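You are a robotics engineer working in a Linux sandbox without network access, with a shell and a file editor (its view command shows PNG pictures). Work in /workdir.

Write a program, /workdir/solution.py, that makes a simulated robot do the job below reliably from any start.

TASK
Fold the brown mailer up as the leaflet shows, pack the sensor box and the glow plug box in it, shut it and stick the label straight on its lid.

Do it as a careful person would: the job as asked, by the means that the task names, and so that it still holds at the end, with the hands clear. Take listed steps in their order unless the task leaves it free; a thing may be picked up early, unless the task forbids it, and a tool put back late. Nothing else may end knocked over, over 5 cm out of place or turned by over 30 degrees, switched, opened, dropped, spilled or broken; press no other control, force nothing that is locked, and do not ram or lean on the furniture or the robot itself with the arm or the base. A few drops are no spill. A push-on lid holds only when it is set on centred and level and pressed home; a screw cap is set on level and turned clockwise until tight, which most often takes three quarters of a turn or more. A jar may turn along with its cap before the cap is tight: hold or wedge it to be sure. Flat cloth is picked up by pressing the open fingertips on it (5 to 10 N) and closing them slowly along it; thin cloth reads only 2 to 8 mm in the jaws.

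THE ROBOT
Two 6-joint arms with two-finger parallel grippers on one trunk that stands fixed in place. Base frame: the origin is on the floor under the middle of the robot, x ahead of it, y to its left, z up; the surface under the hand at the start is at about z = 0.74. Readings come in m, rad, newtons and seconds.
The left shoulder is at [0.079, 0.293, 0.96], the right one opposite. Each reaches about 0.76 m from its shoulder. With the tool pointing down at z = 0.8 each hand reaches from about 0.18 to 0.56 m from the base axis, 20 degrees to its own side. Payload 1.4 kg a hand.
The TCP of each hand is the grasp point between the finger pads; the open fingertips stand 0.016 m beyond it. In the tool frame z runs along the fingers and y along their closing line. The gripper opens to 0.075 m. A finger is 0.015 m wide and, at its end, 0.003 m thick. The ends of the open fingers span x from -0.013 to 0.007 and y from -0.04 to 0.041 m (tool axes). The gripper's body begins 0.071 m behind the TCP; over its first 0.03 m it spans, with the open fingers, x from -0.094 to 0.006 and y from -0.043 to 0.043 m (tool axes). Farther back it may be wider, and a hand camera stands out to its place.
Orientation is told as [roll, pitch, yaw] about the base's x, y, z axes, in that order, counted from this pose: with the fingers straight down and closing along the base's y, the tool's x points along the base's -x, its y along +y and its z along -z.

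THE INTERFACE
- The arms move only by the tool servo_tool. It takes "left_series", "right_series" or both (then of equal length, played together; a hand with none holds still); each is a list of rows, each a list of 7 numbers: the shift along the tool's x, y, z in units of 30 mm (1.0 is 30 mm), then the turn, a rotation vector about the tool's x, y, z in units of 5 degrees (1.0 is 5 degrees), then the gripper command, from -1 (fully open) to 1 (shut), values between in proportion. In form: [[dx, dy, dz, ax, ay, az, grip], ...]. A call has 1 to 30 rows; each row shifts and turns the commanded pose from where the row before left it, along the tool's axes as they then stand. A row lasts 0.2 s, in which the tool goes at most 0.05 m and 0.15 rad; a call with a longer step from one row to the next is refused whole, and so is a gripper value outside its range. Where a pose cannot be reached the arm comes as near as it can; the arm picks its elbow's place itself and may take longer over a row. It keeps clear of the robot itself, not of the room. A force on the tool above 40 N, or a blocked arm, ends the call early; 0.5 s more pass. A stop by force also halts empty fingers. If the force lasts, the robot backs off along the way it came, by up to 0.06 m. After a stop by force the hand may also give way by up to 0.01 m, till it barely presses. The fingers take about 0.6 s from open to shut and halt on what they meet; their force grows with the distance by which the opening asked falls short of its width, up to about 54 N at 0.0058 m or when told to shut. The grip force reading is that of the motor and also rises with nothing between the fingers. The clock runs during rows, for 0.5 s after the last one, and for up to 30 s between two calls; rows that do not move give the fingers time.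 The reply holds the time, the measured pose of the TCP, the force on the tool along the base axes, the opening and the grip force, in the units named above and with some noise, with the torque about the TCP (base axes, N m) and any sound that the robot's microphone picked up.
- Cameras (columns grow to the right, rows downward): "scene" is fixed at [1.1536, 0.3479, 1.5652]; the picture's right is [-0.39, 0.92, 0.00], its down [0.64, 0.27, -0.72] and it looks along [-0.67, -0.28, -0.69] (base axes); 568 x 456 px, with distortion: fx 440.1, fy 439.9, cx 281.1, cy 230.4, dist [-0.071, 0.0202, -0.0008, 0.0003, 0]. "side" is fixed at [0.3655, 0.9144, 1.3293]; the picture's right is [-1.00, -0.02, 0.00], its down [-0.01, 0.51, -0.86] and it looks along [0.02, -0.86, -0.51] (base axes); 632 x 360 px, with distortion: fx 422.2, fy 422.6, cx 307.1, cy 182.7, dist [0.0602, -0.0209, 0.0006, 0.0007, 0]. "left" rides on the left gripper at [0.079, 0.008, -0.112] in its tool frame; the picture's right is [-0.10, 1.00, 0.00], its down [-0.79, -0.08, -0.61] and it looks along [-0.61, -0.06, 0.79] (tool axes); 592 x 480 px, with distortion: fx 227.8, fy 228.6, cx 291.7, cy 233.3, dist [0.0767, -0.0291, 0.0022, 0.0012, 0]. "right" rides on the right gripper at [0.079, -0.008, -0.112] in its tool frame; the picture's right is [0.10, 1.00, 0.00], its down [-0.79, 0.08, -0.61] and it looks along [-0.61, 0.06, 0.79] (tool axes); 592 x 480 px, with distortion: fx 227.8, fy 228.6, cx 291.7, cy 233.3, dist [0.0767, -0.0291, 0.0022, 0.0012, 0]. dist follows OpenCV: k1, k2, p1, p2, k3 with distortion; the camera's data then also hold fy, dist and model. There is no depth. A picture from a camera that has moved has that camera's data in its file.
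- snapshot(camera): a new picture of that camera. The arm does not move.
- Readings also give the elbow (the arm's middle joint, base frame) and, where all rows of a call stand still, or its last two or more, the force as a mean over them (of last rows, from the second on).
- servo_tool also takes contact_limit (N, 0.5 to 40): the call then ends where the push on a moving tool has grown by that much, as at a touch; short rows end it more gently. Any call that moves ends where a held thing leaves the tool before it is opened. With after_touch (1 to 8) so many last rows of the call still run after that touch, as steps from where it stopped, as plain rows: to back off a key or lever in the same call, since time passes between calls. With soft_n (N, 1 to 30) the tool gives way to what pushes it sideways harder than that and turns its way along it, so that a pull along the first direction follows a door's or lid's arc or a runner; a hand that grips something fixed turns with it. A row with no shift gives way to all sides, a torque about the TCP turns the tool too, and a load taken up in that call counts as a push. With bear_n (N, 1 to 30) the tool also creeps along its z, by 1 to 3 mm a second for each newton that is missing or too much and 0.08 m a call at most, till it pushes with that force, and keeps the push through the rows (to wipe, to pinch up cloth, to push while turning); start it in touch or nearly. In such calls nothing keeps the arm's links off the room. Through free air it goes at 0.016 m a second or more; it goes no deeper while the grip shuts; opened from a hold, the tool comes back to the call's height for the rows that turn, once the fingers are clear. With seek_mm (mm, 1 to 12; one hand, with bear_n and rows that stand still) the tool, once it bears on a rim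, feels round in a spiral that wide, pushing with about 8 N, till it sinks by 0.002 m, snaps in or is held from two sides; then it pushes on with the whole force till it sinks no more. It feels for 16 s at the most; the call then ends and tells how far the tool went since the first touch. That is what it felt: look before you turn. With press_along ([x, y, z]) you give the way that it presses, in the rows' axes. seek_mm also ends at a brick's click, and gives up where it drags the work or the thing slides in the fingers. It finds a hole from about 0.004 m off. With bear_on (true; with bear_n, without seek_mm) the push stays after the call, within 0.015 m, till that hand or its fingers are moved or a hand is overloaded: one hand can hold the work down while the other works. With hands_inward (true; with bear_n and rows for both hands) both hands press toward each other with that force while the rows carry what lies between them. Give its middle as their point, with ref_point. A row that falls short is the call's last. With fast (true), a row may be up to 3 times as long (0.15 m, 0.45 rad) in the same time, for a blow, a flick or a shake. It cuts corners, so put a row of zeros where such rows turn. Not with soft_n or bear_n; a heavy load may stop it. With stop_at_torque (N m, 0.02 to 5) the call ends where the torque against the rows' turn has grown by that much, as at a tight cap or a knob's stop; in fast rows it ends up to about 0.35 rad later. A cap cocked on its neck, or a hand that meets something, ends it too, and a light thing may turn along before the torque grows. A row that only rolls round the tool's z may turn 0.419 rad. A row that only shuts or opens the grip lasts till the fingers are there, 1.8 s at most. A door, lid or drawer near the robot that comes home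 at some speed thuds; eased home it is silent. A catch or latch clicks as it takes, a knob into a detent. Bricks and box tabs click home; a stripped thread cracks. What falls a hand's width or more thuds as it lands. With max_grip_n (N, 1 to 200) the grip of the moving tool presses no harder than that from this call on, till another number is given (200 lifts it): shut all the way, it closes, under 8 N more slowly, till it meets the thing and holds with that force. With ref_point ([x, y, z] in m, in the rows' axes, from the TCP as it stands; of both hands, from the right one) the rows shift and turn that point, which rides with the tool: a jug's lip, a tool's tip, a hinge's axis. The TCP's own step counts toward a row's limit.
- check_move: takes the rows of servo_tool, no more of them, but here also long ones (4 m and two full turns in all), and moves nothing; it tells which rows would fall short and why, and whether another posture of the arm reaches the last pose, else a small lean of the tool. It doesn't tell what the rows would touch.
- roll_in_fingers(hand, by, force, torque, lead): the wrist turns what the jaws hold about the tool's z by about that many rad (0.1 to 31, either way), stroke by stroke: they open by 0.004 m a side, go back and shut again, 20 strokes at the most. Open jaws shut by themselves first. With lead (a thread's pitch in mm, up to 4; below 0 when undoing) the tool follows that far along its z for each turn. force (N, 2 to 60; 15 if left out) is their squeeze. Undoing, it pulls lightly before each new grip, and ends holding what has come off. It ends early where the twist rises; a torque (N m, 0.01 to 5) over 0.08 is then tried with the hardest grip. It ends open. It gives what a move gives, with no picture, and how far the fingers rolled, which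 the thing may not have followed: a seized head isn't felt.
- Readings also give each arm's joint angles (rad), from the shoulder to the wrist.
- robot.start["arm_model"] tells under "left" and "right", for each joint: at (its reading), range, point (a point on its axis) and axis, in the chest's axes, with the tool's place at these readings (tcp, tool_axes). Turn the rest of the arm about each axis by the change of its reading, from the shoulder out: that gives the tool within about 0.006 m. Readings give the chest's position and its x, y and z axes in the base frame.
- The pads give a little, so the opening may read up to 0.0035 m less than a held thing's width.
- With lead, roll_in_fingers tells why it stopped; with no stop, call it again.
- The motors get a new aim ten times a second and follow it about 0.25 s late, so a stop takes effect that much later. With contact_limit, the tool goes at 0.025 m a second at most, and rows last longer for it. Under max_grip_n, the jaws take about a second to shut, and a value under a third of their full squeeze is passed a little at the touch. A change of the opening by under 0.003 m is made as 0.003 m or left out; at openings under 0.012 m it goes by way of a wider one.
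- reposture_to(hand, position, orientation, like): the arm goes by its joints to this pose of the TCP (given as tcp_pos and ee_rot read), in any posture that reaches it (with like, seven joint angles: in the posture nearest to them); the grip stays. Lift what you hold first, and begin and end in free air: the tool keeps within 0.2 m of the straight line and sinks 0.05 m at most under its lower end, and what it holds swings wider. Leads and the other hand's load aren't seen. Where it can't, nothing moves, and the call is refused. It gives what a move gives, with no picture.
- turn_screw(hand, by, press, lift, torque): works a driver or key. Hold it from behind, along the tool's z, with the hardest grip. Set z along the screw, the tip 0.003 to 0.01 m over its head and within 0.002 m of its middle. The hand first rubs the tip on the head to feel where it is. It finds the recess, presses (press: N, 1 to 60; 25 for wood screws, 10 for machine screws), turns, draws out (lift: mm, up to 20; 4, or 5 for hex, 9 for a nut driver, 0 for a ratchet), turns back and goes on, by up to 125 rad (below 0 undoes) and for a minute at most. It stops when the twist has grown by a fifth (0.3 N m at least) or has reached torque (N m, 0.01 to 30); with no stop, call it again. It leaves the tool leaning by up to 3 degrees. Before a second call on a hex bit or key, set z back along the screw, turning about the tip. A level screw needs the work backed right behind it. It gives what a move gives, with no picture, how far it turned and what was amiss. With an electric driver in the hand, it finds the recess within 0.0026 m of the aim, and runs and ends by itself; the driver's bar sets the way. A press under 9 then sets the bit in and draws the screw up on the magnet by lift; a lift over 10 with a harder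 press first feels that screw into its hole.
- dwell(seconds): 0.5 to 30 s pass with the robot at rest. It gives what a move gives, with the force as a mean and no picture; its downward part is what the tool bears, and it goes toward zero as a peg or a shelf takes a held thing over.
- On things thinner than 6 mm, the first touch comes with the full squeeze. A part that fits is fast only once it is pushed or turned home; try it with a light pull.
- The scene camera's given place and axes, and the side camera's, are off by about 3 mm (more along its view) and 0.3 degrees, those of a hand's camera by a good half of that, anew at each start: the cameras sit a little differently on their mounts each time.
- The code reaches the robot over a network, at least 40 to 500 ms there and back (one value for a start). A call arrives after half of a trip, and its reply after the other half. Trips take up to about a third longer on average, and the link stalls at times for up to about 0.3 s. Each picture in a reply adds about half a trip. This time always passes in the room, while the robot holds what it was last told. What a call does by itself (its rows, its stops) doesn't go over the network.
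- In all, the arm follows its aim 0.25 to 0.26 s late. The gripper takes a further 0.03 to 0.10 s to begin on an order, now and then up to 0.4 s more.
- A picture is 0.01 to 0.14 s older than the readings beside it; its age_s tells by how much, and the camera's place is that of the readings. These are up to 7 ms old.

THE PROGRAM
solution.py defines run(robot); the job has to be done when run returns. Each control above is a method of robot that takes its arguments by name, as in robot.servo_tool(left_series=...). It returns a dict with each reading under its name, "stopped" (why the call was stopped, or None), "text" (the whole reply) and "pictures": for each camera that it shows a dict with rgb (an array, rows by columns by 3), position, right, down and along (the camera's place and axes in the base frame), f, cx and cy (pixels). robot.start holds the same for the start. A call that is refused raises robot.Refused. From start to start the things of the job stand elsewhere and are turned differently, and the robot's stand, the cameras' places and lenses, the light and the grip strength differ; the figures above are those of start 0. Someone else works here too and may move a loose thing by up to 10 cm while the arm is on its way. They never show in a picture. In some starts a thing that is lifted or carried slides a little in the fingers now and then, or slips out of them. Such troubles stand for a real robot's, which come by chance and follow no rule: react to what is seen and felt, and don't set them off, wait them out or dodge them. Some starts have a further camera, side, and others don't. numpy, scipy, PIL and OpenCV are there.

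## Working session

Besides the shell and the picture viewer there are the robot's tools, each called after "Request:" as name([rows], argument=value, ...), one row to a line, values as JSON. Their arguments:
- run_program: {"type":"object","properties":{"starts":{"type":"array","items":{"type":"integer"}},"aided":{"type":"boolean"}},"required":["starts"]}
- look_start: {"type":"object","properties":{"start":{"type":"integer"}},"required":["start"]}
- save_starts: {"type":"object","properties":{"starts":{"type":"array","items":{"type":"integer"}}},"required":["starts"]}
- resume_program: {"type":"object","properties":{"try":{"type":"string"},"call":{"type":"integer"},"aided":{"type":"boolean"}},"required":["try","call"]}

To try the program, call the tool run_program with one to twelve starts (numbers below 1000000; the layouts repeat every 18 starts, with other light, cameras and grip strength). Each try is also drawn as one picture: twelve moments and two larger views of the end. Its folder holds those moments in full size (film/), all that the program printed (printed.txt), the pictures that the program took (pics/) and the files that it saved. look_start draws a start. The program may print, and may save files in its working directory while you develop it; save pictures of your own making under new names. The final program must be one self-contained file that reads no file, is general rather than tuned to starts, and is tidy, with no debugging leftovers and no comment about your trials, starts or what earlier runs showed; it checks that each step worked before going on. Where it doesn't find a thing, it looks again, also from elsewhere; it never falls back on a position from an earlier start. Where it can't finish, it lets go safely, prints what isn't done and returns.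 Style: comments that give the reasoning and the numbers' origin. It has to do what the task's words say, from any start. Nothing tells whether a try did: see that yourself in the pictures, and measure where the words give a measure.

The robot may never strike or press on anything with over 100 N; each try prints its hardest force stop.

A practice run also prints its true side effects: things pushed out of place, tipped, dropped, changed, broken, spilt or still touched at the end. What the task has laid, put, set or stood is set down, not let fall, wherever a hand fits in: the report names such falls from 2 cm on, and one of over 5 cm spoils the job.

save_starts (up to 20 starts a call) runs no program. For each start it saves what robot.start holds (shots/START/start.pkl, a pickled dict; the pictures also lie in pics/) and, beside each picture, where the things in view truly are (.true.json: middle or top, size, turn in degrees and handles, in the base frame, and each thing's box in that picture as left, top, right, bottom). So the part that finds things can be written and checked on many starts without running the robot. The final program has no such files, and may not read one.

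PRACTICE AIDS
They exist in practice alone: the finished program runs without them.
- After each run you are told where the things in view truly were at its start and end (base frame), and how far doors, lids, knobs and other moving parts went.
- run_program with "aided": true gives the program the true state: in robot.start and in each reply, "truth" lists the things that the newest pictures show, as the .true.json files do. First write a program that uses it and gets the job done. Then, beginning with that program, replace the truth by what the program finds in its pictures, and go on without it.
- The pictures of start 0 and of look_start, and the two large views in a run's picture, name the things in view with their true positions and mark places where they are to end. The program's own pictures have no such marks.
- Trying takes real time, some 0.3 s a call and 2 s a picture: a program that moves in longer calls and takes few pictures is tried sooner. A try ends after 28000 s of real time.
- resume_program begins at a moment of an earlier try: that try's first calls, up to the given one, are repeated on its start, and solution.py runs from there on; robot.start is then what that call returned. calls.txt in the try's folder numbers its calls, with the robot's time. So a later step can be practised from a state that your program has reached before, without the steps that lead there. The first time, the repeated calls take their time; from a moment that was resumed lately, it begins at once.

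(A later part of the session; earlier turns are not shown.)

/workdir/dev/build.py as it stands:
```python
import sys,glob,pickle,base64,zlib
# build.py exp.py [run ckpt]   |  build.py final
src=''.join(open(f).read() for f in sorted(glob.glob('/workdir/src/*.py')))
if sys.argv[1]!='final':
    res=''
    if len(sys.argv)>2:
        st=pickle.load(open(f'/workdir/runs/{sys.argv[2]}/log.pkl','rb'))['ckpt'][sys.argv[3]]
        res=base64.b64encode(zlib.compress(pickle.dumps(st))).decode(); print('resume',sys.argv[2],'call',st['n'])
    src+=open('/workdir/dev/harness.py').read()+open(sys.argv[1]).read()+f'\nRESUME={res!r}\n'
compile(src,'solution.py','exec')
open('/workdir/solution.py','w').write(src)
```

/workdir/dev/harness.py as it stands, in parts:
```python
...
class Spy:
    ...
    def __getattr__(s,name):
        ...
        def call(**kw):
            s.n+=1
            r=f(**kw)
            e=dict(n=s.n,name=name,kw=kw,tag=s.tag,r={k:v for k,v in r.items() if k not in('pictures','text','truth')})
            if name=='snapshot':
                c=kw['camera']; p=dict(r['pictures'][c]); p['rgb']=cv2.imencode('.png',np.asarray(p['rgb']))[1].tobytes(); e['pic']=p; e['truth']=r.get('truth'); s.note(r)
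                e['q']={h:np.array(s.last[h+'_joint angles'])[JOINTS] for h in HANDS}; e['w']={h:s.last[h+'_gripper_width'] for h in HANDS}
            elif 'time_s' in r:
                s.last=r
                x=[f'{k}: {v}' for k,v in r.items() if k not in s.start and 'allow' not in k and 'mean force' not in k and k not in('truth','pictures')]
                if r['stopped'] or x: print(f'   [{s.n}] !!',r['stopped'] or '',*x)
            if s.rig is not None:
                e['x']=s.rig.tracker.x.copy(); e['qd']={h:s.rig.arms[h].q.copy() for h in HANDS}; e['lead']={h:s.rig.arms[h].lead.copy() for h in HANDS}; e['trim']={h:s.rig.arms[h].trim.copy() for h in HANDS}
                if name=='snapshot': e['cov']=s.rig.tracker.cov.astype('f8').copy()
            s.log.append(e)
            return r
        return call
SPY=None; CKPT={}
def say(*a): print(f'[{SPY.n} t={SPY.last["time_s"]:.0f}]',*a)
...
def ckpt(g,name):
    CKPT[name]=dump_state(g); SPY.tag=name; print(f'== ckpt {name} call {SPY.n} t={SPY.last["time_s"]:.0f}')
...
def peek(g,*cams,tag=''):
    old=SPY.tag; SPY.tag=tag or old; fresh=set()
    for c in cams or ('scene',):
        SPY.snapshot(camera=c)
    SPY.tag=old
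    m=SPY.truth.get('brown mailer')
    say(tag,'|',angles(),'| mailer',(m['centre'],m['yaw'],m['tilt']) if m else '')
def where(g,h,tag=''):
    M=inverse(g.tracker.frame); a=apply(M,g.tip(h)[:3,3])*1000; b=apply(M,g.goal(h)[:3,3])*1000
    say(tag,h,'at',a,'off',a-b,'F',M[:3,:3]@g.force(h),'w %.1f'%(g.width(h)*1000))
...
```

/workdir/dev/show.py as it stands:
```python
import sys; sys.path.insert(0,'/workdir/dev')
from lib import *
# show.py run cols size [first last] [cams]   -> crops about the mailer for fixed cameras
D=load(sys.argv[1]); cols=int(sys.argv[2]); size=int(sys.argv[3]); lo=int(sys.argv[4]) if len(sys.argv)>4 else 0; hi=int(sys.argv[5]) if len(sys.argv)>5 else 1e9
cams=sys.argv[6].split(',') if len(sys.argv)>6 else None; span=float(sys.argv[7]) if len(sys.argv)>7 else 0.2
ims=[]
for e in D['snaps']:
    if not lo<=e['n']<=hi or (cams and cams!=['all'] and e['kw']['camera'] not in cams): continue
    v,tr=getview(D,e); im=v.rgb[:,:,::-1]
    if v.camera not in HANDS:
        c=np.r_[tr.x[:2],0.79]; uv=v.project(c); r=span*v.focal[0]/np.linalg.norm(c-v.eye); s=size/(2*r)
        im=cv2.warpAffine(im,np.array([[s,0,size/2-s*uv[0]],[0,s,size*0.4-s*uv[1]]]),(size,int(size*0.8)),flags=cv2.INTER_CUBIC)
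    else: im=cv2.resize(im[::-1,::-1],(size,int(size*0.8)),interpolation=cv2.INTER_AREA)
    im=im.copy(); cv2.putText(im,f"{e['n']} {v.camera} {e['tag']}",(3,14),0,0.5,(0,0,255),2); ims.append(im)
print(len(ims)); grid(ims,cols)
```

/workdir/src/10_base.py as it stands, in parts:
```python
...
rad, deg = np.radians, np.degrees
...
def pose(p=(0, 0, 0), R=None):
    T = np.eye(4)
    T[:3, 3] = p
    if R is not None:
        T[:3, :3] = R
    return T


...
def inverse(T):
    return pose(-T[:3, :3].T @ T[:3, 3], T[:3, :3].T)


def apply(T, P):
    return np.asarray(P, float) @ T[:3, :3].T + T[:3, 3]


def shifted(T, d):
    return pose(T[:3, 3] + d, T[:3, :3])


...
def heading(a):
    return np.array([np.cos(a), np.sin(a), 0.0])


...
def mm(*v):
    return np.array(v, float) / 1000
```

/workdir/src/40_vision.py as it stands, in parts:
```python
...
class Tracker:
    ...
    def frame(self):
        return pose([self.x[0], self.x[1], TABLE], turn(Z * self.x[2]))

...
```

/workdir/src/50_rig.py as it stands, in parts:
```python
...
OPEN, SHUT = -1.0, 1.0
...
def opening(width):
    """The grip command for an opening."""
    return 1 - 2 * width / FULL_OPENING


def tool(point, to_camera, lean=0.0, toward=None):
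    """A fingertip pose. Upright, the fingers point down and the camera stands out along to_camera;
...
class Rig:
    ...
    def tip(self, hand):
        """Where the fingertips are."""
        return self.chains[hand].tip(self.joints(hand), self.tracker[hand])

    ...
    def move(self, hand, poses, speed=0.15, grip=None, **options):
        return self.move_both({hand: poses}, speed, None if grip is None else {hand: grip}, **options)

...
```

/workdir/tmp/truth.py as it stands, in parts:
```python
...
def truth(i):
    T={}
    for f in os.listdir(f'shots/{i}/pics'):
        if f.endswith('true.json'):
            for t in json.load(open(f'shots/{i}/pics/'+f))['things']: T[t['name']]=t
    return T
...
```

Request:
resume_program(try="005_start5", call=27, aided=true)

```text
start 5: the program ran to its end; ended at 98 s after 31 calls; force stops 0; side effects: po mailer is still touched; picture: runs/009_start5/film.png
truly, at the start (base frame, m): brown mailer middle [0.344, 0.004, 0.741], turned -88.0 degrees; sensor box middle [0.43, 0.476, 0.75], turned -87.0 degrees; brown mailer inside top [0.348, 0.004, 0.743], turned -88.0 degrees; glow plug box middle [0.455, 0.292, 0.749], turned 173.0 degrees; label middle [0.396, -0.409, 0.815], turned -106.0 degrees; brown mailer left inner wall middle [0.337, 0.204, 0.741], turned to 0.0 degrees (shut 90.0, open 0.0); brown mailer left wall top middle [0.338, 0.168, 0.741], turned to 0.0 degrees (shut 90.0, open 0.0); brown mailer front wall middle [0.257, 0.001, 0.741], turned to 0.0 degrees (shut 90.0, open 0.0); brown mailer right front ear middle [0.261, -0.113, 0.741], turned to -0.0 degrees (shut 90.0, open 0.0); brown mailer left outer wall middle [0.34, 0.131, 0.741], turned to -0.0 degrees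 (shut 90.0, open 0.0); brown mailer right outer wall middle [0.348, -0.123, 0.741], turned to -0.0 degrees (shut 90.0, open 0.0); brown mailer left front ear middle [0.254, 0.115, 0.741], turned to -0.0 degrees (shut 90.0, open 0.0); brown mailer left back ear middle [0.426, 0.12, 0.741], turned to 0.0 degrees (shut 90.0, open 0.0); brown mailer right wall top middle [0.349, -0.16, 0.741], turned to 0.0 degrees (shut 90.0, open 0.0); brown mailer right inner wall middle [0.35, -0.196, 0.741], turned to 0.0 degrees (shut 90.0, open 0.0); brown mailer back wall middle [0.431, 0.007, 0.741], turned to -0.0 degrees (shut 90.0, open 0.0)
truly, at the end (base frame, m): brown mailer middle [0.381, 0.004, 0.741], turned -90.0 degrees; sensor box middle [0.43, 0.476, 0.75], turned -87.0 degrees; brown mailer inside top [0.385, 0.004, 0.743], turned -90.0 degrees; glow plug box middle [0.455, 0.292, 0.749], turned 173.0 degrees; label middle [0.396, -0.409, 0.815], turned -106.0 degrees; brown mailer right outer wall middle [0.381, -0.123, 0.741], turned to 0.0 degrees (shut 90.0, open 0.0); brown mailer front wall middle [0.294, 0.005, 0.742], turned to 1.2 degrees (shut 90.0, open 0.0); brown mailer right wall top middle [0.381, -0.159, 0.741], turned to 0.0 degrees (shut 90.0, open 0.0); brown mailer right front ear middle [0.295, -0.109, 0.742], turned to 0.0 degrees (shut 90.0, open 0.0); brown mailer right back ear middle [0.467, -0.11, 0.742], turned to 0.0 degrees (shut 90.0, open 0.0); brown mailer left front ear middle [0.295, 0.118, 0.742], turned to 0.0 degrees (shut 90.0, open 0.0); brown mailer back wall middle [0.469, 0.004, 0.741], turned to -0.0 degrees (shut 90.0, open 0.0); brown mailer right inner wall middle [0.38, -0.196, 0.741], turned to -0.0 degrees (shut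 90.0, open 0.0); brown mailer left outer wall middle [0.381, 0.131, 0.742], turned to 0.0 degrees (shut 90.0, open 0.0); brown mailer right lid wing middle [0.554, -0.103, 0.742], turned to 0.0 degrees (shut 90.0, open 0.0); brown mailer lid middle [0.554, 0.004, 0.741], turned to 0.0 degrees (shut 90.0, open 0.0)
truly, parts that move: brown mailer left inner wall turns from 90 (shut) to 0 (open) degrees: 0 at the start, 0 to 0 on the way, 0 at the end; brown mailer left wall top turns from 90 (shut) to 0 (open) degrees: 0 at the start, 0 to 0 on the way, -0 at the end; brown mailer front wall turns from 90 (shut) to 0 (open) degrees: 0 at the start, 0 to 1.2 on the way, 1.2 at the end; brown mailer right front ear turns from 90 (shut) to 0 (open) degrees: -0 at the start, -0 to -0 on the way, 0 at the end; brown mailer left outer wall turns from 90 (shut) to 0 (open) degrees: -0 at the start, -0 to -0 on the way, 0 at the end; brown mailer right outer wall turns from 90 (shut) to 0 (open) degrees: -0 at the start, -0 to -0 on the way, 0 at the end; brown mailer left front ear turns from 90 (shut) to 0 (open) degrees: -0 at the start, -0 to -0 on the way, 0 at the end; brown mailer left back ear turns from 90 (shut) to 0 (open) degrees: 0 at the start, 0 to 0 on the way, 0 at the end
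[29 t=55]  left at [-65.1  18.3   2.8] off [-0.1 -1.6 -0.2] F [0.  0.2 7.5] w 0.0
[29 t=55]  right at [66.  17.4  1.8] off [ 1.  -2.6 -1.2] F [-0.2 -1.2  7.5] w 0.0
[30 t=57]  left at [-66.6  53.4   3.6] off [ -3.4 -26.5   0.6] F [-2.1 -6.4  7.9] w 0.0
[30 t=57]  right at [71.  52.8  2.5] off [  4.2 -27.2  -0.5] F [ 0.9 -4.5  5.9] w 0.0
[33 t=59] 0.738359201773836 [379.1   5.1] -88.38904239253948
[34 t=59]  |  | mailer ([0.378, 0.004, 0.742], -88.0, 0)
== ckpt dragged call 34 t=59
[36 t=64]  right at [69.1 -3.6  0.6] off [ 4.1 -3.6 -2.4] F [ 1.5 -3.4 12.8] w 0.0
[38 t=70]  left at [ -42.4 -137.     0.6] off [-2.4 -2.   0.6] F [ 1.3 -0.2  6.4] w 0.0
[39 t=71]  left at [ -41.1 -118.     1.3] off [-1.1  5.5  1.3] F [-1.9 -4.5  0.3] w 0.0
[41 t=71]  |  | mailer ([0.381, 0.004, 0.741], -90.0, 0)
== ckpt edge call 41 t=71
[42 t=74]  left at [ -34.1 -106.4   22.4] off [ 5.9 14.7  4.4] F [ 1.7  0.5 -1.5] w 0.0
[44 t=74]  | front wall=1 | mailer ([0.381, 0.004, 0.741], -90.0, 0)
[45 t=76]  left at [ -34.9 -100.9   38. ] off [ 5.  13.2  3.3] F [-0.  -0.7 -1.7] w 0.0
[47 t=76]  | front wall=1 | mailer ([0.381, 0.004, 0.741], -90.0, 0)
[48 t=80]  left at [-35.5 -89.2  54.2] off [4.5 9.5 1. ] F [ 0.2 -0.4 -0.6] w 0.0
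[50 t=80]  | front wall=1 | mailer ([0.381, 0.004, 0.741], -90.0, 0)
[51 t=83]  left at [-38.8 -61.7  45.9] off [1.3 0.3 0.9] F [-2.3 -2.4  1.3] w 0.0
[53 t=83]  | front wall=1 | mailer ([0.381, 0.004, 0.741], -90.0, 0)
== ckpt up call 53 t=83
[54 t=86]  left at [ -41.  -126.4   44.5] off [-1.  -1.4 -0.5] F [ 3.1  1.7 -2.5] w 0.0
[56 t=86]  | front wall=1 | mailer ([0.381, 0.004, 0.741], -90.0, 0)
[58 t=97]  | front wall=1 | mailer ([0.381, 0.004, 0.741], -90.0, 0)
== ckpt end call 58 t=97
```

```bash
cd /workdir && python3 dev/show.py 009_start5 3 520 39 47 all 0.17
```

```text
6
```

View /workdir/tmp/a.png

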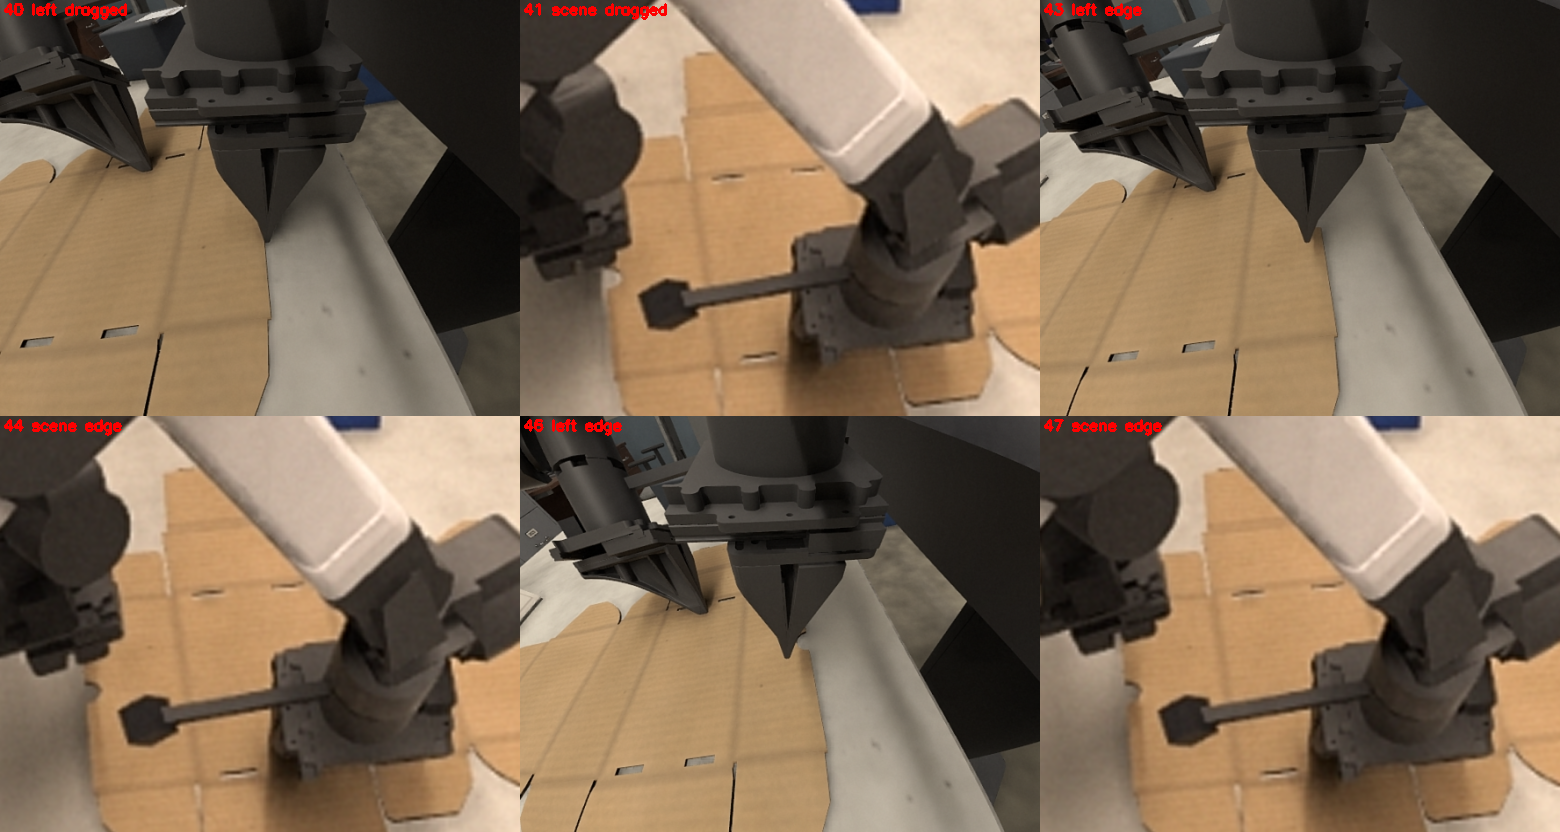

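```bash
cd /workdir && cat > dev/e5.py <<'EOF'
def experiment(g):
    tr=g.tracker
    def W(x,y,z,cam,lean=0,to=None): return tr.frame@tool(mm(x,y,z),heading(rad(cam)),lean,None if to is None else heading(rad(to)))
    def F(*f): return tr.frame[:3,:3]@np.array(f,float)
    x=-20
    H=W(x,25,3,0,30,30)
    g.move('right',[shifted(H,0.04*Z)],grip=opening(0.03)); g.move('right',[H,(H,-15*Z)],speed=0.06); where(g,'right')
    for lean,f in((20,7),(32,7)):
        o=(180,lean,-90)
        g.move('left',[W(x,-135,40,*o)],grip=SHUT); g.move('left',[W(x,-130,0,*o),(W(x,-130,0,*o),F(0,0,-2))],speed=0.05); where(g,'left')
        g.move('left',[(W(x,-123.5,0,*o),F(0,1,-2)),(W(x,-123.5,0,*o),F(0,f,-2))],speed=0.03); where(g,'left'); peek(g,'left')
        def arc(a,r=69.5):
            a=rad(a); return (W(x,-54-r*np.cos(a),r*np.sin(a),*o),F(0,f*np.cos(a),-f*np.sin(a)*0.5))
        for a in (0,2,4,8,15):
            g.move('left',[arc(a)],speed=0.01); where(g,'left'); peek(g,'left')
        if SPY.truth['brown mailer front wall']['now']>8: break
        g.move('left',[W(x,-135,20,*o)])
    ckpt(g,'edge')
EOF
python3 dev/build.py dev/e5.py 009_start5 dragged
```

```text
resume 009_start5 call 34
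```

Request:
resume_program(try="009_start5", call=34, aided=true)

```text
start 5: the program ran to its end; ended at 107 s after 34 calls; force stops 0; side effects: po mailer is still touched; picture: runs/010_start5/film.png
truly, at the start (base frame, m): brown mailer middle [0.344, 0.004, 0.741], turned -88.0 degrees; sensor box middle [0.43, 0.476, 0.75], turned -87.0 degrees; brown mailer inside top [0.348, 0.004, 0.743], turned -88.0 degrees; glow plug box middle [0.455, 0.292, 0.749], turned 173.0 degrees; label middle [0.396, -0.409, 0.815], turned -106.0 degrees; brown mailer left inner wall middle [0.337, 0.204, 0.741], turned to 0.0 degrees (shut 90.0, open 0.0); brown mailer left wall top middle [0.338, 0.168, 0.741], turned to 0.0 degrees (shut 90.0, open 0.0); brown mailer front wall middle [0.257, 0.001, 0.741], turned to 0.0 degrees (shut 90.0, open 0.0); brown mailer right front ear middle [0.261, -0.113, 0.741], turned to -0.0 degrees (shut 90.0, open 0.0); brown mailer left outer wall middle [0.34, 0.131, 0.741], turned to -0.0 degrees (shut 90.0, open 0.0); brown mailer right outer wall middle [0.348, -0.123, 0.741], turned to -0.0 degrees (shut 90.0, open 0.0); brown mailer left front ear middle [0.254, 0.115, 0.741], turned to -0.0 degrees (shut 90.0, open 0.0); brown mailer left back ear middle [0.426, 0.12, 0.741], turned to 0.0 degrees (shut 90.0, open 0.0); brown mailer right wall top middle [0.349, -0.16, 0.741], turned to 0.0 degrees (shut 90.0, open 0.0); brown mailer right inner wall middle [0.35, -0.196, 0.741], turned to 0.0 degrees (shut 90.0, open 0.0); brown mailer back wall middle [0.431, 0.007, 0.741], turned to -0.0 degrees (shut 90.0, open 0.0)
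truly, at the end (base frame, m): brown mailer middle [0.378, 0.004, 0.741], turned -88.0 degrees; sensor box middle [0.43, 0.476, 0.75], turned -87.0 degrees; brown mailer inside top [0.382, 0.004, 0.743], turned -88.0 degrees; glow plug box middle [0.455, 0.292, 0.749], turned 173.0 degrees; label middle [0.396, -0.409, 0.815], turned -106.0 degrees; brown mailer back wall middle [0.465, 0.007, 0.741], turned to 0.0 degrees (shut 90.0, open 0.0); brown mailer left back ear middle [0.46, 0.12, 0.742], turned to 0.0 degrees (shut 90.0, open 0.0); brown mailer left front ear middle [0.288, 0.115, 0.742], turned to 0.0 degrees (shut 90.0, open 0.0); brown mailer front wall middle [0.291, 0.001, 0.742], turned to 0.0 degrees (shut 90.0, open 0.0); brown mailer left outer wall middle [0.374, 0.131, 0.741], turned to 0.0 degrees (shut 90.0, open 0.0); brown mailer right back ear middle [0.467, -0.107, 0.742], turned to 0.0 degrees (shut 90.0, open 0.0); brown mailer right outer wall middle [0.382, -0.123, 0.741], turned to 0.0 degrees (shut 90.0, open 0.0); brown mailer lid middle [0.551, 0.009, 0.741], turned to -0.0 degrees (shut 90.0, open 0.0); brown mailer left wall top middle [0.373, 0.168, 0.742], turned to -0.0 degrees (shut 90.0, open 0.0); brown mailer right front ear middle [0.295, -0.112, 0.742], turned to 0.0 degrees (shut 90.0, open 0.0); brown mailer left lid wing middle [0.548, 0.116, 0.742], turned to 0.0 degrees (shut 90.0, open 0.0)
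truly, parts that move: brown mailer left inner wall turns from 90 (shut) to 0 (open) degrees: 0 at the start, 0 to 0 on the way, -0 at the end; brown mailer left wall top turns from 90 (shut) to 0 (open) degrees: 0 at the start, 0 to 0 on the way, -0 at the end; brown mailer front wall turns from 90 (shut) to 0 (open) degrees: 0 at the start, 0 to 0 on the way, 0 at the end; brown mailer right front ear turns from 90 (shut) to 0 (open) degrees: -0 at the start, -0 to -0 on the way, 0 at the end; brown mailer left outer wall turns from 90 (shut) to 0 (open) degrees: -0 at the start, -0 to -0 on the way, 0 at the end; brown mailer right outer wall turns from 90 (shut) to 0 (open) degrees: -0 at the start, -0 to -0 on the way, 0 at the end; brown mailer left front ear turns from 90 (shut) to 0 (open) degrees: -0 at the start, -0 to -0 on the way, 0 at the end; brown mailer left back ear turns from 90 (shut) to 0 (open) degrees: 0 at the start, 0 to 0 on the way, 0 at the end
 the arm would meet the other arm; short by 0.004 m and 0.017 rad)
[47 t=77]  left at [-91.4 -39.6  74.4] off [0. 0. 0.] F [-0.6  1.1 -0.5] w 0.0
[48 t=77]  |  | mailer ([0.378, 0.004, 0.741], -88.0, 0)
   [49] !!  left hand out of reach, approached as far as the arm can: row 1 (row 1: the arm would meet the other arm; short by 0.004 m and 0.017 rad)
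[49 t=79]  left at [-91.4 -39.6  74.4] off [0. 0. 0.] F [ 0.5  0.7 -0.1] w 0.0
[50 t=79]  |  | mailer ([0.378, 0.004, 0.741], -88.0, 0)
   [51] !!  left hand out of reach, approached as far as the arm can: row 1 (row 1: the arm would meet the other arm; short by 0.015 m and 0.105 rad)
   [52] !!  left hand out of reach, approached as far as the arm can: row 1 (row 1: the arm would meet the other arm; short by 0.014 m and 0.122 rad)
   [53] !!  left hand out of reach, approached as far as the arm can: row 1 (row 1: the arm would meet the other arm; short by 0.009 m and 0.087 rad)
[53 t=82]  left at [-91.4 -39.6  74.4] off [0. 0. 0.] F [-0.7 -0.4 -0.7] w 0.0
   [54] !!  left hand out of reach, approached as far as the arm can: row 1 (row 1: the arm would meet the other arm; short by 0.007 m and 0.052 rad)
[54 t=83]  left at [-91.4 -39.6  74.4] off [0. 0. 0.] F [ 0.3  0.8 -0.5] w 0.0
[55 t=83]  |  | mailer ([0.378, 0.004, 0.741], -88.0, 0)
   [56] !!  left hand out of reach, approached as far as the arm can: row 1 (row 1: the arm would meet the other arm; short by 0.003 m and 0.017 rad)
[56 t=85]  left at [-91.4 -39.6  74.4] off [0. 0. 0.] F [0.  0.1 0.4] w 0.0
[57 t=85]  |  | mailer ([0.378, 0.004, 0.741], -88.0, 0)
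   [58] !!  left hand out of reach, approached as far as the arm can: row 1 (row 1: the arm would meet the other arm; short by 0.003 m and 0.035 rad)
[58 t=86]  left at [-91.4 -39.6  74.4] off [0. 0. 0.] F [-1.   1.2  0.1] w 0.0
[59 t=86]  |  | mailer ([0.378, 0.004, 0.741], -88.0, 0)
   [60] !!  left hand out of reach, approached as far as the arm can: row 1 (row 1: the arm would meet the other arm; short by 0.003 m and 0.035 rad)
[60 t=88]  left at [-91.4 -39.6  74.4] off [0. 0. 0.] F [0.2 0.9 0.7] w 0.0
[61 t=88]  |  | mailer ([0.378, 0.004, 0.741], -88.0, 0)
[64 t=103]  left at [-91.4 -39.6  74.4] off [-71.4  83.3  64.8] F [0.  1.  0.1] w 0.0
[65 t=103]  |  | mailer ([0.378, 0.004, 0.741], -88.0, 0)
[66 t=106]  left at [-97.2 -36.7  78.3] off [-77.2  84.4  60.4] F [ 1.8 -1.1 -1.7] w 0.0
[67 t=106]  |  | mailer ([0.378, 0.004, 0.741], -88.0, 0)
== ckpt edge call 68 t=107
== ckpt end call 68 t=107
```

```bash
cd /workdir && sed -i "s/if r\['stopped'\] or x: print(f'   \[{s.n}\] !!',r\['stopped'\] or '',\*x)/if r['stopped'] or x: print(f'   [{s.n}] !!',r['stopped'] or '',*x)\n                if STRICT and any('out of reach' in k for k in r): s.log.append(e); raise RuntimeError('short')/; s/^SPY=None; CKPT={}/SPY=None; CKPT={}; STRICT=True/" dev/harness.py && cat > dev/e5.py <<'EOF'
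def experiment(g):
    tr=g.tracker
    def W(x,y,z,cam,lean=0,to=None): return tr.frame@tool(mm(x,y,z),heading(rad(cam)),lean,None if to is None else heading(rad(to)))
    def F(*f): return tr.frame[:3,:3]@np.array(f,float)
    y=0
    H=W(60,y,3,-90,30,0)
    g.move('right',[shifted(H,0.04*Z)],grip=opening(0.0)); g.move('right',[H,(H,-15*Z)],speed=0.06); where(g,'right')
    for lean,f in((15,7),(30,7)):
        o=(-90,lean,180)
        g.move('left',[W(-245,y,40,*o)],grip=SHUT); g.move('left',[W(-242,y,0,*o),(W(-242,y,0,*o),F(0,0,-2))],speed=0.05); where(g,'left')
        g.move('left',[(W(-234.5,y,0,*o),F(1,0,-2)),(W(-234.5,y,0,*o),F(f,0,-2))],speed=0.03); where(g,'left'); peek(g,'left')
        def arc(a,r=141):
            a=rad(a); return (W(-93.4-r*np.cos(a),y,r*np.sin(a),*o),F(f*np.cos(a),0,-f*np.sin(a)*0.5))
        for a in (0,1,2,4,8):
            g.move('left',[arc(a)],speed=0.01); where(g,'left'); peek(g,'left')
        if SPY.truth['brown mailer left outer wall']['now']>4 or SPY.truth['brown mailer left inner wall']['now']>4: break
        g.move('left',[W(-245,y,20,*o)])
    ckpt(g,'edge')
EOF
python3 dev/build.py dev/e5.py 009_start5 dragged
```

```text
resume 009_start5 call 34
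```

Request:
resume_program(try="009_start5", call=34, aided=true)

```text
start 5: the program ran to its end; ended at 95 s after 31 calls; force stops 0; side effects: po mailer is still touched; po mailer left inner is still touched; picture: runs/011_start5/film.png
truly, at the start (base frame, m): brown mailer middle [0.344, 0.004, 0.741], turned -88.0 degrees; sensor box middle [0.43, 0.476, 0.75], turned -87.0 degrees; brown mailer inside top [0.348, 0.004, 0.743], turned -88.0 degrees; glow plug box middle [0.455, 0.292, 0.749], turned 173.0 degrees; label middle [0.396, -0.409, 0.815], turned -106.0 degrees; brown mailer left inner wall middle [0.337, 0.204, 0.741], turned to 0.0 degrees (shut 90.0, open 0.0); brown mailer left wall top middle [0.338, 0.168, 0.741], turned to 0.0 degrees (shut 90.0, open 0.0); brown mailer front wall middle [0.257, 0.001, 0.741], turned to 0.0 degrees (shut 90.0, open 0.0); brown mailer right front ear middle [0.261, -0.113, 0.741], turned to -0.0 degrees (shut 90.0, open 0.0); brown mailer left outer wall middle [0.34, 0.131, 0.741], turned to -0.0 degrees (shut 90.0, open 0.0); brown mailer right outer wall middle [0.348, -0.123, 0.741], turned to -0.0 degrees (shut 90.0, open 0.0); brown mailer left front ear middle [0.254, 0.115, 0.741], turned to -0.0 degrees (shut 90.0, open 0.0); brown mailer left back ear middle [0.426, 0.12, 0.741], turned to 0.0 degrees (shut 90.0, open 0.0); brown mailer right wall top middle [0.349, -0.16, 0.741], turned to 0.0 degrees (shut 90.0, open 0.0); brown mailer right inner wall middle [0.35, -0.196, 0.741], turned to 0.0 degrees (shut 90.0, open 0.0); brown mailer back wall middle [0.431, 0.007, 0.741], turned to -0.0 degrees (shut 90.0, open 0.0)
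truly, at the end (base frame, m): brown mailer middle [0.378, 0.003, 0.741], turned -88.0 degrees; sensor box middle [0.43, 0.476, 0.75], turned -87.0 degrees; brown mailer inside top [0.382, 0.003, 0.743], turned -88.0 degrees; glow plug box middle [0.455, 0.292, 0.749], turned 173.0 degrees; label middle [0.396, -0.409, 0.815], turned -106.0 degrees; brown mailer left inner wall middle [0.372, 0.202, 0.752], turned to 5.2 degrees (shut 90.0, open 0.0); brown mailer right outer wall middle [0.382, -0.124, 0.742], turned to 0.0 degrees (shut 90.0, open 0.0); brown mailer left wall top middle [0.373, 0.167, 0.745], turned to 5.4 degrees (shut 90.0, open 0.0); brown mailer right wall top middle [0.383, -0.161, 0.742], turned to -0.0 degrees (shut 90.0, open 0.0); brown mailer right back ear middle [0.467, -0.108, 0.742], turned to 0.0 degrees (shut 90.0, open 0.0); brown mailer right front ear middle [0.295, -0.113, 0.742], turned to 0.0 degrees (shut 90.0, open 0.0); brown mailer front wall middle [0.291, 0.001, 0.742], turned to 0.0 degrees (shut 90.0, open 0.0); brown mailer back wall middle [0.465, 0.006, 0.742], turned to 0.0 degrees (shut 90.0, open 0.0); brown mailer left outer wall middle [0.374, 0.13, 0.743], turned to 2.2 degrees (shut 90.0, open 0.0); brown mailer right inner wall middle [0.384, -0.197, 0.742], turned to -0.0 degrees (shut 90.0, open 0.0); brown mailer left back ear middle [0.46, 0.12, 0.742], turned to 0.0 degrees (shut 90.0, open 0.0)
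truly, parts that move: brown mailer left inner wall turns from 90 (shut) to 0 (open) degrees: 0 at the start, 0 to 5.2 on the way, 5.2 at the end; brown mailer left wall top turns from 90 (shut) to 0 (open) degrees: 0 at the start, 0 to 5.4 on the way, 5.4 at the end; brown mailer front wall turns from 90 (shut) to 0 (open) degrees: 0 at the start, 0 to 0 on the way, 0 at the end; brown mailer right front ear turns from 90 (shut) to 0 (open) degrees: -0 at the start, -0 to -0 on the way, 0 at the end; brown mailer left outer wall turns from 90 (shut) to 0 (open) degrees: -0 at the start, -0 to 2.2 on the way, 2.2 at the end; brown mailer right outer wall turns from 90 (shut) to 0 (open) degrees: -0 at the start, -0 to -0 on the way, 0 at the end; brown mailer left front ear turns from 90 (shut) to 0 (open) degrees: -0 at the start, -0 to -0 on the way, 0 at the end; brown mailer left back ear turns from 90 (shut) to 0 (open) degrees: 0 at the start, 0 to 0 on the way, 0 at the end
[36 t=64]  right at [64.7 -3.3 -0.6] off [ 4.7 -3.3 -3.6] F [ 0.3 -2.5 17.9] w 0.0
[38 t=68]  left at [-241.5   -2.9    0.8] off [ 0.5 -2.8  0.8] F [-1.7  1.2  6.8] w 0.0
[39 t=70]  left at [-231.3   -2.3    1.4] off [ 3.2 -2.3  1.4] F [-6.7  0.1  4.5] w 0.0
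[40 t=70]  |  | mailer ([0.378, 0.004, 0.741], -88.0, 0)
[41 t=72]  left at [-231.    -2.4    1.5] off [ 3.4 -2.4  1.5] F [-7.6  0.5  3.2] w 0.0
[42 t=72]  |  | mailer ([0.378, 0.004, 0.741], -88.0, 0)
[43 t=73]  left at [-231.    -2.5    1.9] off [ 3.4 -2.5 -0.6] F [-6.4  2.3 -0.7] w 0.0
[44 t=73]  |  | mailer ([0.378, 0.004, 0.741], -88.0, 0)
[45 t=75]  left at [-230.3   -2.3    4.1] off [ 4.  -2.3 -0.8] F [-6.9  0.2 -0.9] w 0.0
[46 t=75]  | left outer wall=1 | mailer ([0.378, 0.004, 0.741], -88.0, 0)
[47 t=76]  left at [-230.3   -1.9    9.2] off [ 3.8 -1.9 -0.7] F [-6.2  0.7 -1. ] w 0.0
[48 t=76]  | left inner wall=2 left wall top=2 left outer wall=1 | mailer ([0.378, 0.004, 0.741], -88.0, 0)
[49 t=79]  left at [-205.6   -2.6   26.5] off [27.4 -2.6  6.9] F [-1.1  0.2 -1.8] w 0.0
[50 t=79]  |  | mailer ([0.378, 0.004, 0.741], -88.0, 0)
[53 t=84]  left at [-241.7   -2.3    0.9] off [ 0.3 -2.3  0.9] F [-1.7  1.1  7.4] w 0.0
[54 t=85]  left at [-230.4   -1.6    2.1] off [ 4.1 -1.6  2.1] F [-7.7  0.2  3.3] w 0.0
[55 t=85]  |  | mailer ([0.378, 0.003, 0.741], -88.0, 0)
[56 t=87]  left at [-230.4   -2.3    2.3] off [ 4.  -2.3  2.3] F [-5.6 -0.4  2. ] w 0.0
[57 t=87]  |  | mailer ([0.378, 0.003, 0.741], -88.0, 0)
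[58 t=88]  left at [-230.4   -3.2    2.4] off [ 4.  -3.2 -0. ] F [-5.6  0.7 -2.2] w 0.0
[59 t=88]  |  | mailer ([0.378, 0.003, 0.741], -88.0, 0)
[60 t=90]  left at [-230.4   -2.8    4.8] off [ 4.  -2.8 -0.2] F [-5.9  2.2 -1.7] w 0.0
[61 t=90]  | left outer wall=1 | mailer ([0.378, 0.003, 0.741], -88.0, 0)
[62 t=92]  left at [-230.    -3.     9.3] off [ 4.  -3.1 -0.6] F [-5.3  0.8 -2.3] w 0.0
[63 t=92]  | left inner wall=2 left wall top=2 left outer wall=2 | mailer ([0.378, 0.003, 0.741], -88.0, 0)
[64 t=94]  left at [-228.4   -2.7   19.6] off [ 4.6 -2.7  0. ] F [-5.6 -0.  -0.7] w 0.0
[65 t=94]  | left inner wall=5 left wall top=5 left outer wall=2 | mailer ([0.378, 0.003, 0.741], -88.0, 0)
== ckpt edge call 65 t=94
== ckpt end call 65 t=94
```

```bash
cd /workdir && cat > dev/e5.py <<'EOF'
def experiment(g):
    tr=g.tracker
    def W(x,y,z,cam,lean=0,to=None): return tr.frame@tool(mm(x,y,z),heading(rad(cam)),lean,None if to is None else heading(rad(to)))
    def F(*f): return tr.frame[:3,:3]@np.array(f,float)
    y=0; o=(-90,30,180)
    def arc(a,f,r=72):
        a=rad(a); return (W(-160.2-r*np.cos(a),y,2+r*np.sin(a),*o),F(f*np.cos(a),0,-f*np.sin(a)*0.5))
    for a,f in ((22,5),(32,4),(45,3),(60,2)):
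        g.move('left',[arc(a,f)],speed=0.02); where(g,'left'); peek(g,'left')
    g.move('left',[W(-215,y,50,*o)],speed=0.03); where(g,'left'); peek(g,'left')
    g.move('left',[W(-225,y,20,*o)],speed=0.03); where(g,'left'); peek(g,'left','scene')
    o=(-90,10,180)
    for x in (-170,-130,-95):
        g.move('left',[W(-210,y,25,*o),W(x,y,25,*o)],speed=0.05); where(g,'left'); peek(g,'left','scene')
        g.move('left',[W(-225,y,25,*o)],speed=0.05); peek(g,'scene',tag='free')
    g.robot.dwell(seconds=20); peek(g,'scene')
    ckpt(g,'edge')
EOF
python3 dev/build.py dev/e5.py 011_start5 edge
```

```text
resume 011_start5 call 65
```

Request:
resume_program(try="011_start5", call=65, aided=true)

```text
start 5: the program ran to its end; ended at 150 s after 30 calls; force stops 0; side effects: po mailer is still touched; picture: runs/012_start5/film.png
truly, at the start (base frame, m): brown mailer middle [0.344, 0.004, 0.741], turned -88.0 degrees; sensor box middle [0.43, 0.476, 0.75], turned -87.0 degrees; brown mailer inside top [0.348, 0.004, 0.743], turned -88.0 degrees; glow plug box middle [0.455, 0.292, 0.749], turned 173.0 degrees; label middle [0.396, -0.409, 0.815], turned -106.0 degrees; brown mailer left inner wall middle [0.337, 0.204, 0.741], turned to 0.0 degrees (shut 90.0, open 0.0); brown mailer left wall top middle [0.338, 0.168, 0.741], turned to 0.0 degrees (shut 90.0, open 0.0); brown mailer front wall middle [0.257, 0.001, 0.741], turned to 0.0 degrees (shut 90.0, open 0.0); brown mailer right front ear middle [0.261, -0.113, 0.741], turned to -0.0 degrees (shut 90.0, open 0.0); brown mailer left outer wall middle [0.34, 0.131, 0.741], turned to -0.0 degrees (shut 90.0, open 0.0); brown mailer right outer wall middle [0.348, -0.123,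 0.741], turned to -0.0 degrees (shut 90.0, open 0.0); brown mailer left front ear middle [0.254, 0.115, 0.741], turned to -0.0 degrees (shut 90.0, open 0.0); brown mailer left back ear middle [0.426, 0.12, 0.741], turned to 0.0 degrees (shut 90.0, open 0.0); brown mailer right wall top middle [0.349, -0.16, 0.741], turned to 0.0 degrees (shut 90.0, open 0.0); brown mailer right inner wall middle [0.35, -0.196, 0.741], turned to 0.0 degrees (shut 90.0, open 0.0); brown mailer back wall middle [0.431, 0.007, 0.741], turned to -0.0 degrees (shut 90.0, open 0.0)
truly, at the end (base frame, m): brown mailer middle [0.378, 0.003, 0.741], turned -88.0 degrees; sensor box middle [0.43, 0.476, 0.75], turned -87.0 degrees; brown mailer inside top [0.382, 0.003, 0.743], turned -88.0 degrees; glow plug box middle [0.455, 0.292, 0.749], turned 173.0 degrees; label middle [0.396, -0.409, 0.815], turned -106.0 degrees; brown mailer left inner wall middle [0.372, 0.203, 0.742], turned to 0.2 degrees (shut 90.0, open 0.0); brown mailer right outer wall middle [0.382, -0.124, 0.742], turned to 0.0 degrees (shut 90.0, open 0.0); brown mailer left wall top middle [0.373, 0.167, 0.742], turned to 0.0 degrees (shut 90.0, open 0.0); brown mailer right wall top middle [0.383, -0.16, 0.742], turned to -0.0 degrees (shut 90.0, open 0.0); brown mailer right back ear middle [0.467, -0.108, 0.742], turned to 0.0 degrees (shut 90.0, open 0.0); brown mailer right front ear middle [0.295, -0.113, 0.742], turned to 0.0 degrees (shut 90.0, open 0.0); brown mailer left outer wall middle [0.374, 0.13, 0.741], turned to -0.0 degrees (shut 90.0, open 0.0); brown mailer front wall middle [0.291, 0.001, 0.742], turned to 0.0 degrees (shut 90.0, open 0.0); brown mailer back wall middle [0.465, 0.006, 0.741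], turned to 0.0 degrees (shut 90.0, open 0.0); brown mailer right inner wall middle [0.384, -0.197, 0.742], turned to -0.0 degrees (shut 90.0, open 0.0); brown mailer left front ear middle [0.288, 0.115, 0.742], turned to 0.0 degrees (shut 90.0, open 0.0)
truly, parts that move: brown mailer left inner wall turns from 90 (shut) to 0 (open) degrees: 0 at the start, 0 to 5.2 on the way, 0.2 at the end; brown mailer left wall top turns from 90 (shut) to 0 (open) degrees: 0 at the start, 0 to 5.4 on the way, 0 at the end; brown mailer front wall turns from 90 (shut) to 0 (open) degrees: 0 at the start, 0 to 0 on the way, 0 at the end; brown mailer right front ear turns from 90 (shut) to 0 (open) degrees: -0 at the start, -0 to -0 on the way, 0 at the end; brown mailer left outer wall turns from 90 (shut) to 0 (open) degrees: -0 at the start, -0 to 2.2 on the way, -0 at the end; brown mailer right outer wall turns from 90 (shut) to 0 (open) degrees: -0 at the start, -0 to -0 on the way, 0 at the end; brown mailer left front ear turns from 90 (shut) to 0 (open) degrees: -0 at the start, -0 to -0 on the way, 0 at the end; brown mailer left back ear turns from 90 (shut) to 0 (open) degrees: 0 at the start, 0 to 0 on the way, 0 at the end
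[66 t=96]  left at [-212.3   -5.2   31.4] off [14.7 -5.2  2.4] F [-1.1  0.8 -1. ] w 0.0
[67 t=96]  |  | mailer ([0.378, 0.003, 0.741], -88.0, 0)
[68 t=98]  left at [-208.3   -1.6   44. ] off [13.  -1.6  3.8] F [-1.  -0.5 -1.7] w 0.0
[69 t=98]  |  | mailer ([0.378, 0.003, 0.741], -88.0, 0)
[70 t=100]  left at [-202.     1.5   56.6] off [9.1 1.5 3.7] F [-1.6  0.9 -0.7] w 0.0
[71 t=100]  |  | mailer ([0.378, 0.003, 0.741], -88.0, 0)
[72 t=102]  left at [-191.5   -0.8   65.6] off [ 4.7 -0.8  1.2] F [-0.  -1.2 -1.2] w 0.0
[73 t=102]  |  | mailer ([0.378, 0.003, 0.741], -88.0, 0)
[74 t=104]  left at [-212.1    0.3   51.7] off [2.9 0.3 1.7] F [0.1 0.1 1.8] w 0.0
[75 t=104]  |  | mailer ([0.378, 0.003, 0.741], -88.0, 0)
[76 t=107]  left at [-222.    -3.9   20.7] off [ 3.  -3.9  0.7] F [ 0.3 -0.2  0.1] w 0.0
[78 t=107]  |  | mailer ([0.378, 0.003, 0.741], -88.0, 0)
[79 t=110]  left at [-168.5    1.5   24. ] off [ 1.5  1.5 -1. ] F [-1.7 -3.1  0.3] w 0.0
[81 t=110]  |  | mailer ([0.378, 0.003, 0.741], -88.0, 0)
[83 t=113] free |  | mailer ([0.378, 0.003, 0.741], -88.0, 0)
[84 t=116]  left at [-128.7    2.    25.7] off [1.3 2.  0.7] F [-1.5 -4.7  0.4] w 0.0
[86 t=116]  |  | mailer ([0.378, 0.003, 0.741], -88.0, 0)
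[88 t=120] free |  | mailer ([0.378, 0.003, 0.741], -88.0, 0)
[89 t=124]  left at [-93.9   1.   27.4] off [1.1 1.  2.4] F [-2.7 -2.2  0.5] w 0.0
[91 t=124]  |  | mailer ([0.378, 0.003, 0.741], -88.0, 0)
[93 t=128] free |  | mailer ([0.378, 0.003, 0.741], -88.0, 0)
[95 t=150]  |  | mailer ([0.378, 0.003, 0.741], -88.0, 0)
== ckpt edge call 95 t=150
== ckpt end call 95 t=150
```

```bash
cd /workdir && cat > dev/e5.py <<'EOF'
def experiment(g):
    tr=g.tracker
    def W(x,y,z,cam,lean=0,to=None): return tr.frame@tool(mm(x,y,z),heading(rad(cam)),lean,None if to is None else heading(rad(to)))
    def F(*f): return tr.frame[:3,:3]@np.array(f,float)
    H=W(60,0,3,-90,30,0)
    g.move('right',[shifted(H,0.04*Z)],grip=opening(0.0)); g.move('right',[H,(H,-15*Z)],speed=0.06)
    for name,o,w,off in (('pad5',(-90,8,180),0.075,0),('pad20',(-90,20,180),0.075,0),('pad40',(-90,40,180),0.075,0),('shut10',(-90,10,180),0,3),('back0',(180,0,180),0,3),('back45',(180,45,180),0,3)):
        def P(x,z):
            T=W(x-off,0,z,*o)
            if w:
                s=np.sign(T[2,1]); T=T@pose([0,s*w/2,0])
            return T
        def at():
            T=g.tip('left'); s=np.sign(T[2,1]); return apply(inverse(tr.frame)@T,[0,-s*w/2,0])*1000
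        f=4
        g.move('left',[P(-245,30)],grip=opening(w)); g.move('left',[P(-240,0),(P(-240,0),F(0,0,-2))],speed=0.05); z0=at()[2]
        g.move('left',[(P(-231.5,0),F(1,0,-2)),(P(-231.5,0),F(f,0,-2))],speed=0.03); out=[at()[::2]]
        def arc(a,r=105):
            a=rad(a); return (P(-231.5+r-r*np.cos(a),r*np.sin(a)),F(f*np.cos(a),0,-f*np.sin(a)*0.5))
        for a in (3,6,10,15,20,26):
            g.move('left',[arc(a)],speed=0.02); out.append(at()[::2]); 
            if out[-1][0]-(-231.5+105-105*np.cos(rad(a)))>9+a*0.2: break
        say(name,'z0 %.1f'%z0,*out); peek(g,'left',tag=name)
        g.move('left',[P(-250,45),P(-250,30)]); peek(g,'left')
        if SPY.truth['brown mailer left inner wall']['now']>3: break
EOF
python3 dev/build.py dev/e5.py 009_start5 dragged
```

```text
resume 009_start5 call 34
```

Request:
resume_program(try="009_start5", call=34, aided=true)

```text
start 5: the program ran to its end; ended at 131 s after 55 calls; force stops 0; side effects: po mailer is still touched; po mailer left inner is still touched; picture: runs/013_start5/film.png
truly, at the start (base frame, m): brown mailer middle [0.344, 0.004, 0.741], turned -88.0 degrees; sensor box middle [0.43, 0.476, 0.75], turned -87.0 degrees; brown mailer inside top [0.348, 0.004, 0.743], turned -88.0 degrees; glow plug box middle [0.455, 0.292, 0.749], turned 173.0 degrees; label middle [0.396, -0.409, 0.815], turned -106.0 degrees; brown mailer left inner wall middle [0.337, 0.204, 0.741], turned to 0.0 degrees (shut 90.0, open 0.0); brown mailer left wall top middle [0.338, 0.168, 0.741], turned to 0.0 degrees (shut 90.0, open 0.0); brown mailer front wall middle [0.257, 0.001, 0.741], turned to 0.0 degrees (shut 90.0, open 0.0); brown mailer right front ear middle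 [0.261, -0.113, 0.741], turned to -0.0 degrees (shut 90.0, open 0.0); brown mailer left outer wall middle [0.34, 0.131, 0.741], turned to -0.0 degrees (shut 90.0, open 0.0); brown mailer right outer wall middle [0.348, -0.123, 0.741], turned to -0.0 degrees (shut 90.0, open 0.0); brown mailer left front ear middle [0.254, 0.115, 0.741], turned to -0.0 degrees (shut 90.0, open 0.0); brown mailer left back ear middle [0.426, 0.12, 0.741], turned to 0.0 degrees (shut 90.0, open 0.0); brown mailer right wall top middle [0.349, -0.16, 0.741], turned to 0.0 degrees (shut 90.0, open 0.0); brown mailer right inner wall middle [0.35, -0.196, 0.741], turned to 0.0 degrees (shut 90.0, open 0.0); brown mailer back wall middle [0.431, 0.007, 0.741], turned to -0.0 degrees (shut 90.0, open 0.0)
truly, at the end (base frame, m): brown mailer middle [0.378, 0.003, 0.741], turned -88.0 degrees; sensor box middle [0.43, 0.476, 0.75], turned -87.0 degrees; brown mailer inside top [0.382, 0.003, 0.743], turned -88.0 degrees; glow plug box middle [0.455, 0.292, 0.749], turned 173.0 degrees; label middle [0.396, -0.409, 0.815], turned -106.0 degrees; brown mailer left inner wall middle [0.372, 0.196, 0.772], turned to 12.4 degrees (shut 90.0, open 0.0); brown mailer right outer wall middle [0.382, -0.124, 0.742], turned to 0.0 degrees (shut 90.0, open 0.0); brown mailer left wall top middle [0.373, 0.165, 0.752], turned to 13.0 degrees (shut 90.0, open 0.0); brown mailer right wall top middle [0.383, -0.161, 0.742], turned to -0.0 degrees (shut 90.0, open 0.0); brown mailer right back ear middle [0.467, -0.109, 0.742], turned to 0.0 degrees (shut 90.0, open 0.0); brown mailer right front ear middle [0.295, -0.114, 0.742], turned to 0.0 degrees (shut 90.0, open 0.0); brown mailer back wall middle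 [0.465, 0.005, 0.741], turned to 0.0 degrees (shut 90.0, open 0.0); brown mailer front wall middle [0.291, 0.0, 0.742], turned to 0.0 degrees (shut 90.0, open 0.0); brown mailer left outer wall middle [0.374, 0.129, 0.746], turned to 8.1 degrees (shut 90.0, open 0.0); brown mailer right inner wall middle [0.384, -0.197, 0.742], turned to -0.0 degrees (shut 90.0, open 0.0); brown mailer left back ear middle [0.46, 0.119, 0.742], turned to 0.0 degrees (shut 90.0, open 0.0)
truly, parts that move: brown mailer left inner wall turns from 90 (shut) to 0 (open) degrees: 0 at the start, -0.3 to 12.4 on the way, 12.4 at the end; brown mailer left wall top turns from 90 (shut) to 0 (open) degrees: 0 at the start, -0.4 to 13 on the way, 13 at the end; brown mailer front wall turns from 90 (shut) to 0 (open) degrees: 0 at the start, 0 to 0 on the way, 0 at the end; brown mailer right front ear turns from 90 (shut) to 0 (open) degrees: -0 at the start, -0 to -0 on the way, 0 at the end; brown mailer left outer wall turns from 90 (shut) to 0 (open) degrees: -0 at the start, -0 to 8.9 on the way, 8.1 at the end; brown mailer right outer wall turns from 90 (shut) to 0 (open) degrees: -0 at the start, -0 to -0 on the way, 0 at the end; brown mailer left front ear turns from 90 (shut) to 0 (open) degrees: -0 at the start, -0 to -0 on the way, 0 at the end; brown mailer left back ear turns from 90 (shut) to 0 (open) degrees: 0 at the start, 0 to 0 on the way, 0 at the end
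[45 t=77] pad5 z0 0.9 [-230.2    0.9] [-230.2    5.2] [-229.4   11.1] [-228.9   17. ] [-227.3   26.6] [-225.2   34.5] [-221.7   44.5]
[46 t=77] pad5 | left inner wall=9 left wall top=10 left outer wall=9 | mailer ([0.378, 0.004, 0.741], -88.0, 0)
[48 t=79]  |  | mailer ([0.378, 0.004, 0.741], -88.0, 0)
[56 t=90] pad20 z0 1.3 [-229.6    1.8] [-229.5    5.5] [-229.6   11. ] [-229.    17.8] [-226.9   27.8] [-212.1   37.8]
[57 t=90] pad20 |  | mailer ([0.378, 0.004, 0.741], -88.0, 0)
[59 t=92]  |  | mailer ([0.378, 0.004, 0.741], -88.0, 0)
[63 t=98] pad40 z0 2.1 [-229.4    2.3] [-220.1    9.7]
[64 t=98] pad40 |  | mailer ([0.378, 0.003, 0.741], -88.0, 0)
[66 t=100]  |  | mailer ([0.378, 0.003, 0.741], -88.0, 0)
[75 t=113] shut10 z0 0.6 [-230.8    0.4] [-230.5    4.2] [-229.8   10.8] [-229.7   16.9] [-227.5   27.9] [-214.9   37.9] [-210.8   46.4]
[76 t=113] shut10 |  | mailer ([0.378, 0.003, 0.741], -88.0, 0)
[78 t=115]  |  | mailer ([0.378, 0.003, 0.741], -88.0, 0)
[87 t=130] back0 z0 0.6 [-236.9    0.6] [-237.    5.] [-235.7   11.3] [-234.9   18.3] [-232.8   27.5] [-229.3   37.6] [-224.6   47.2]
[88 t=130] back0 | left inner wall=12 left wall top=13 left outer wall=8 | mailer ([0.378, 0.003, 0.741], -88.0, 0)
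Traceback (most recent call last):
  File "solution.py", line 737, in play
    self.reading = self.robot.servo_tool(**series, **options)
                   ~~~~~~~~~~~~~~~~~~~~~^^^^^^^^^^^^^^^^^^^^^
  File "solution.py", line 785, in call
    r=f(**kw)
Refused: row 1 steps farther than a row can; nothing moved
== ckpt end call 89 t=130
```

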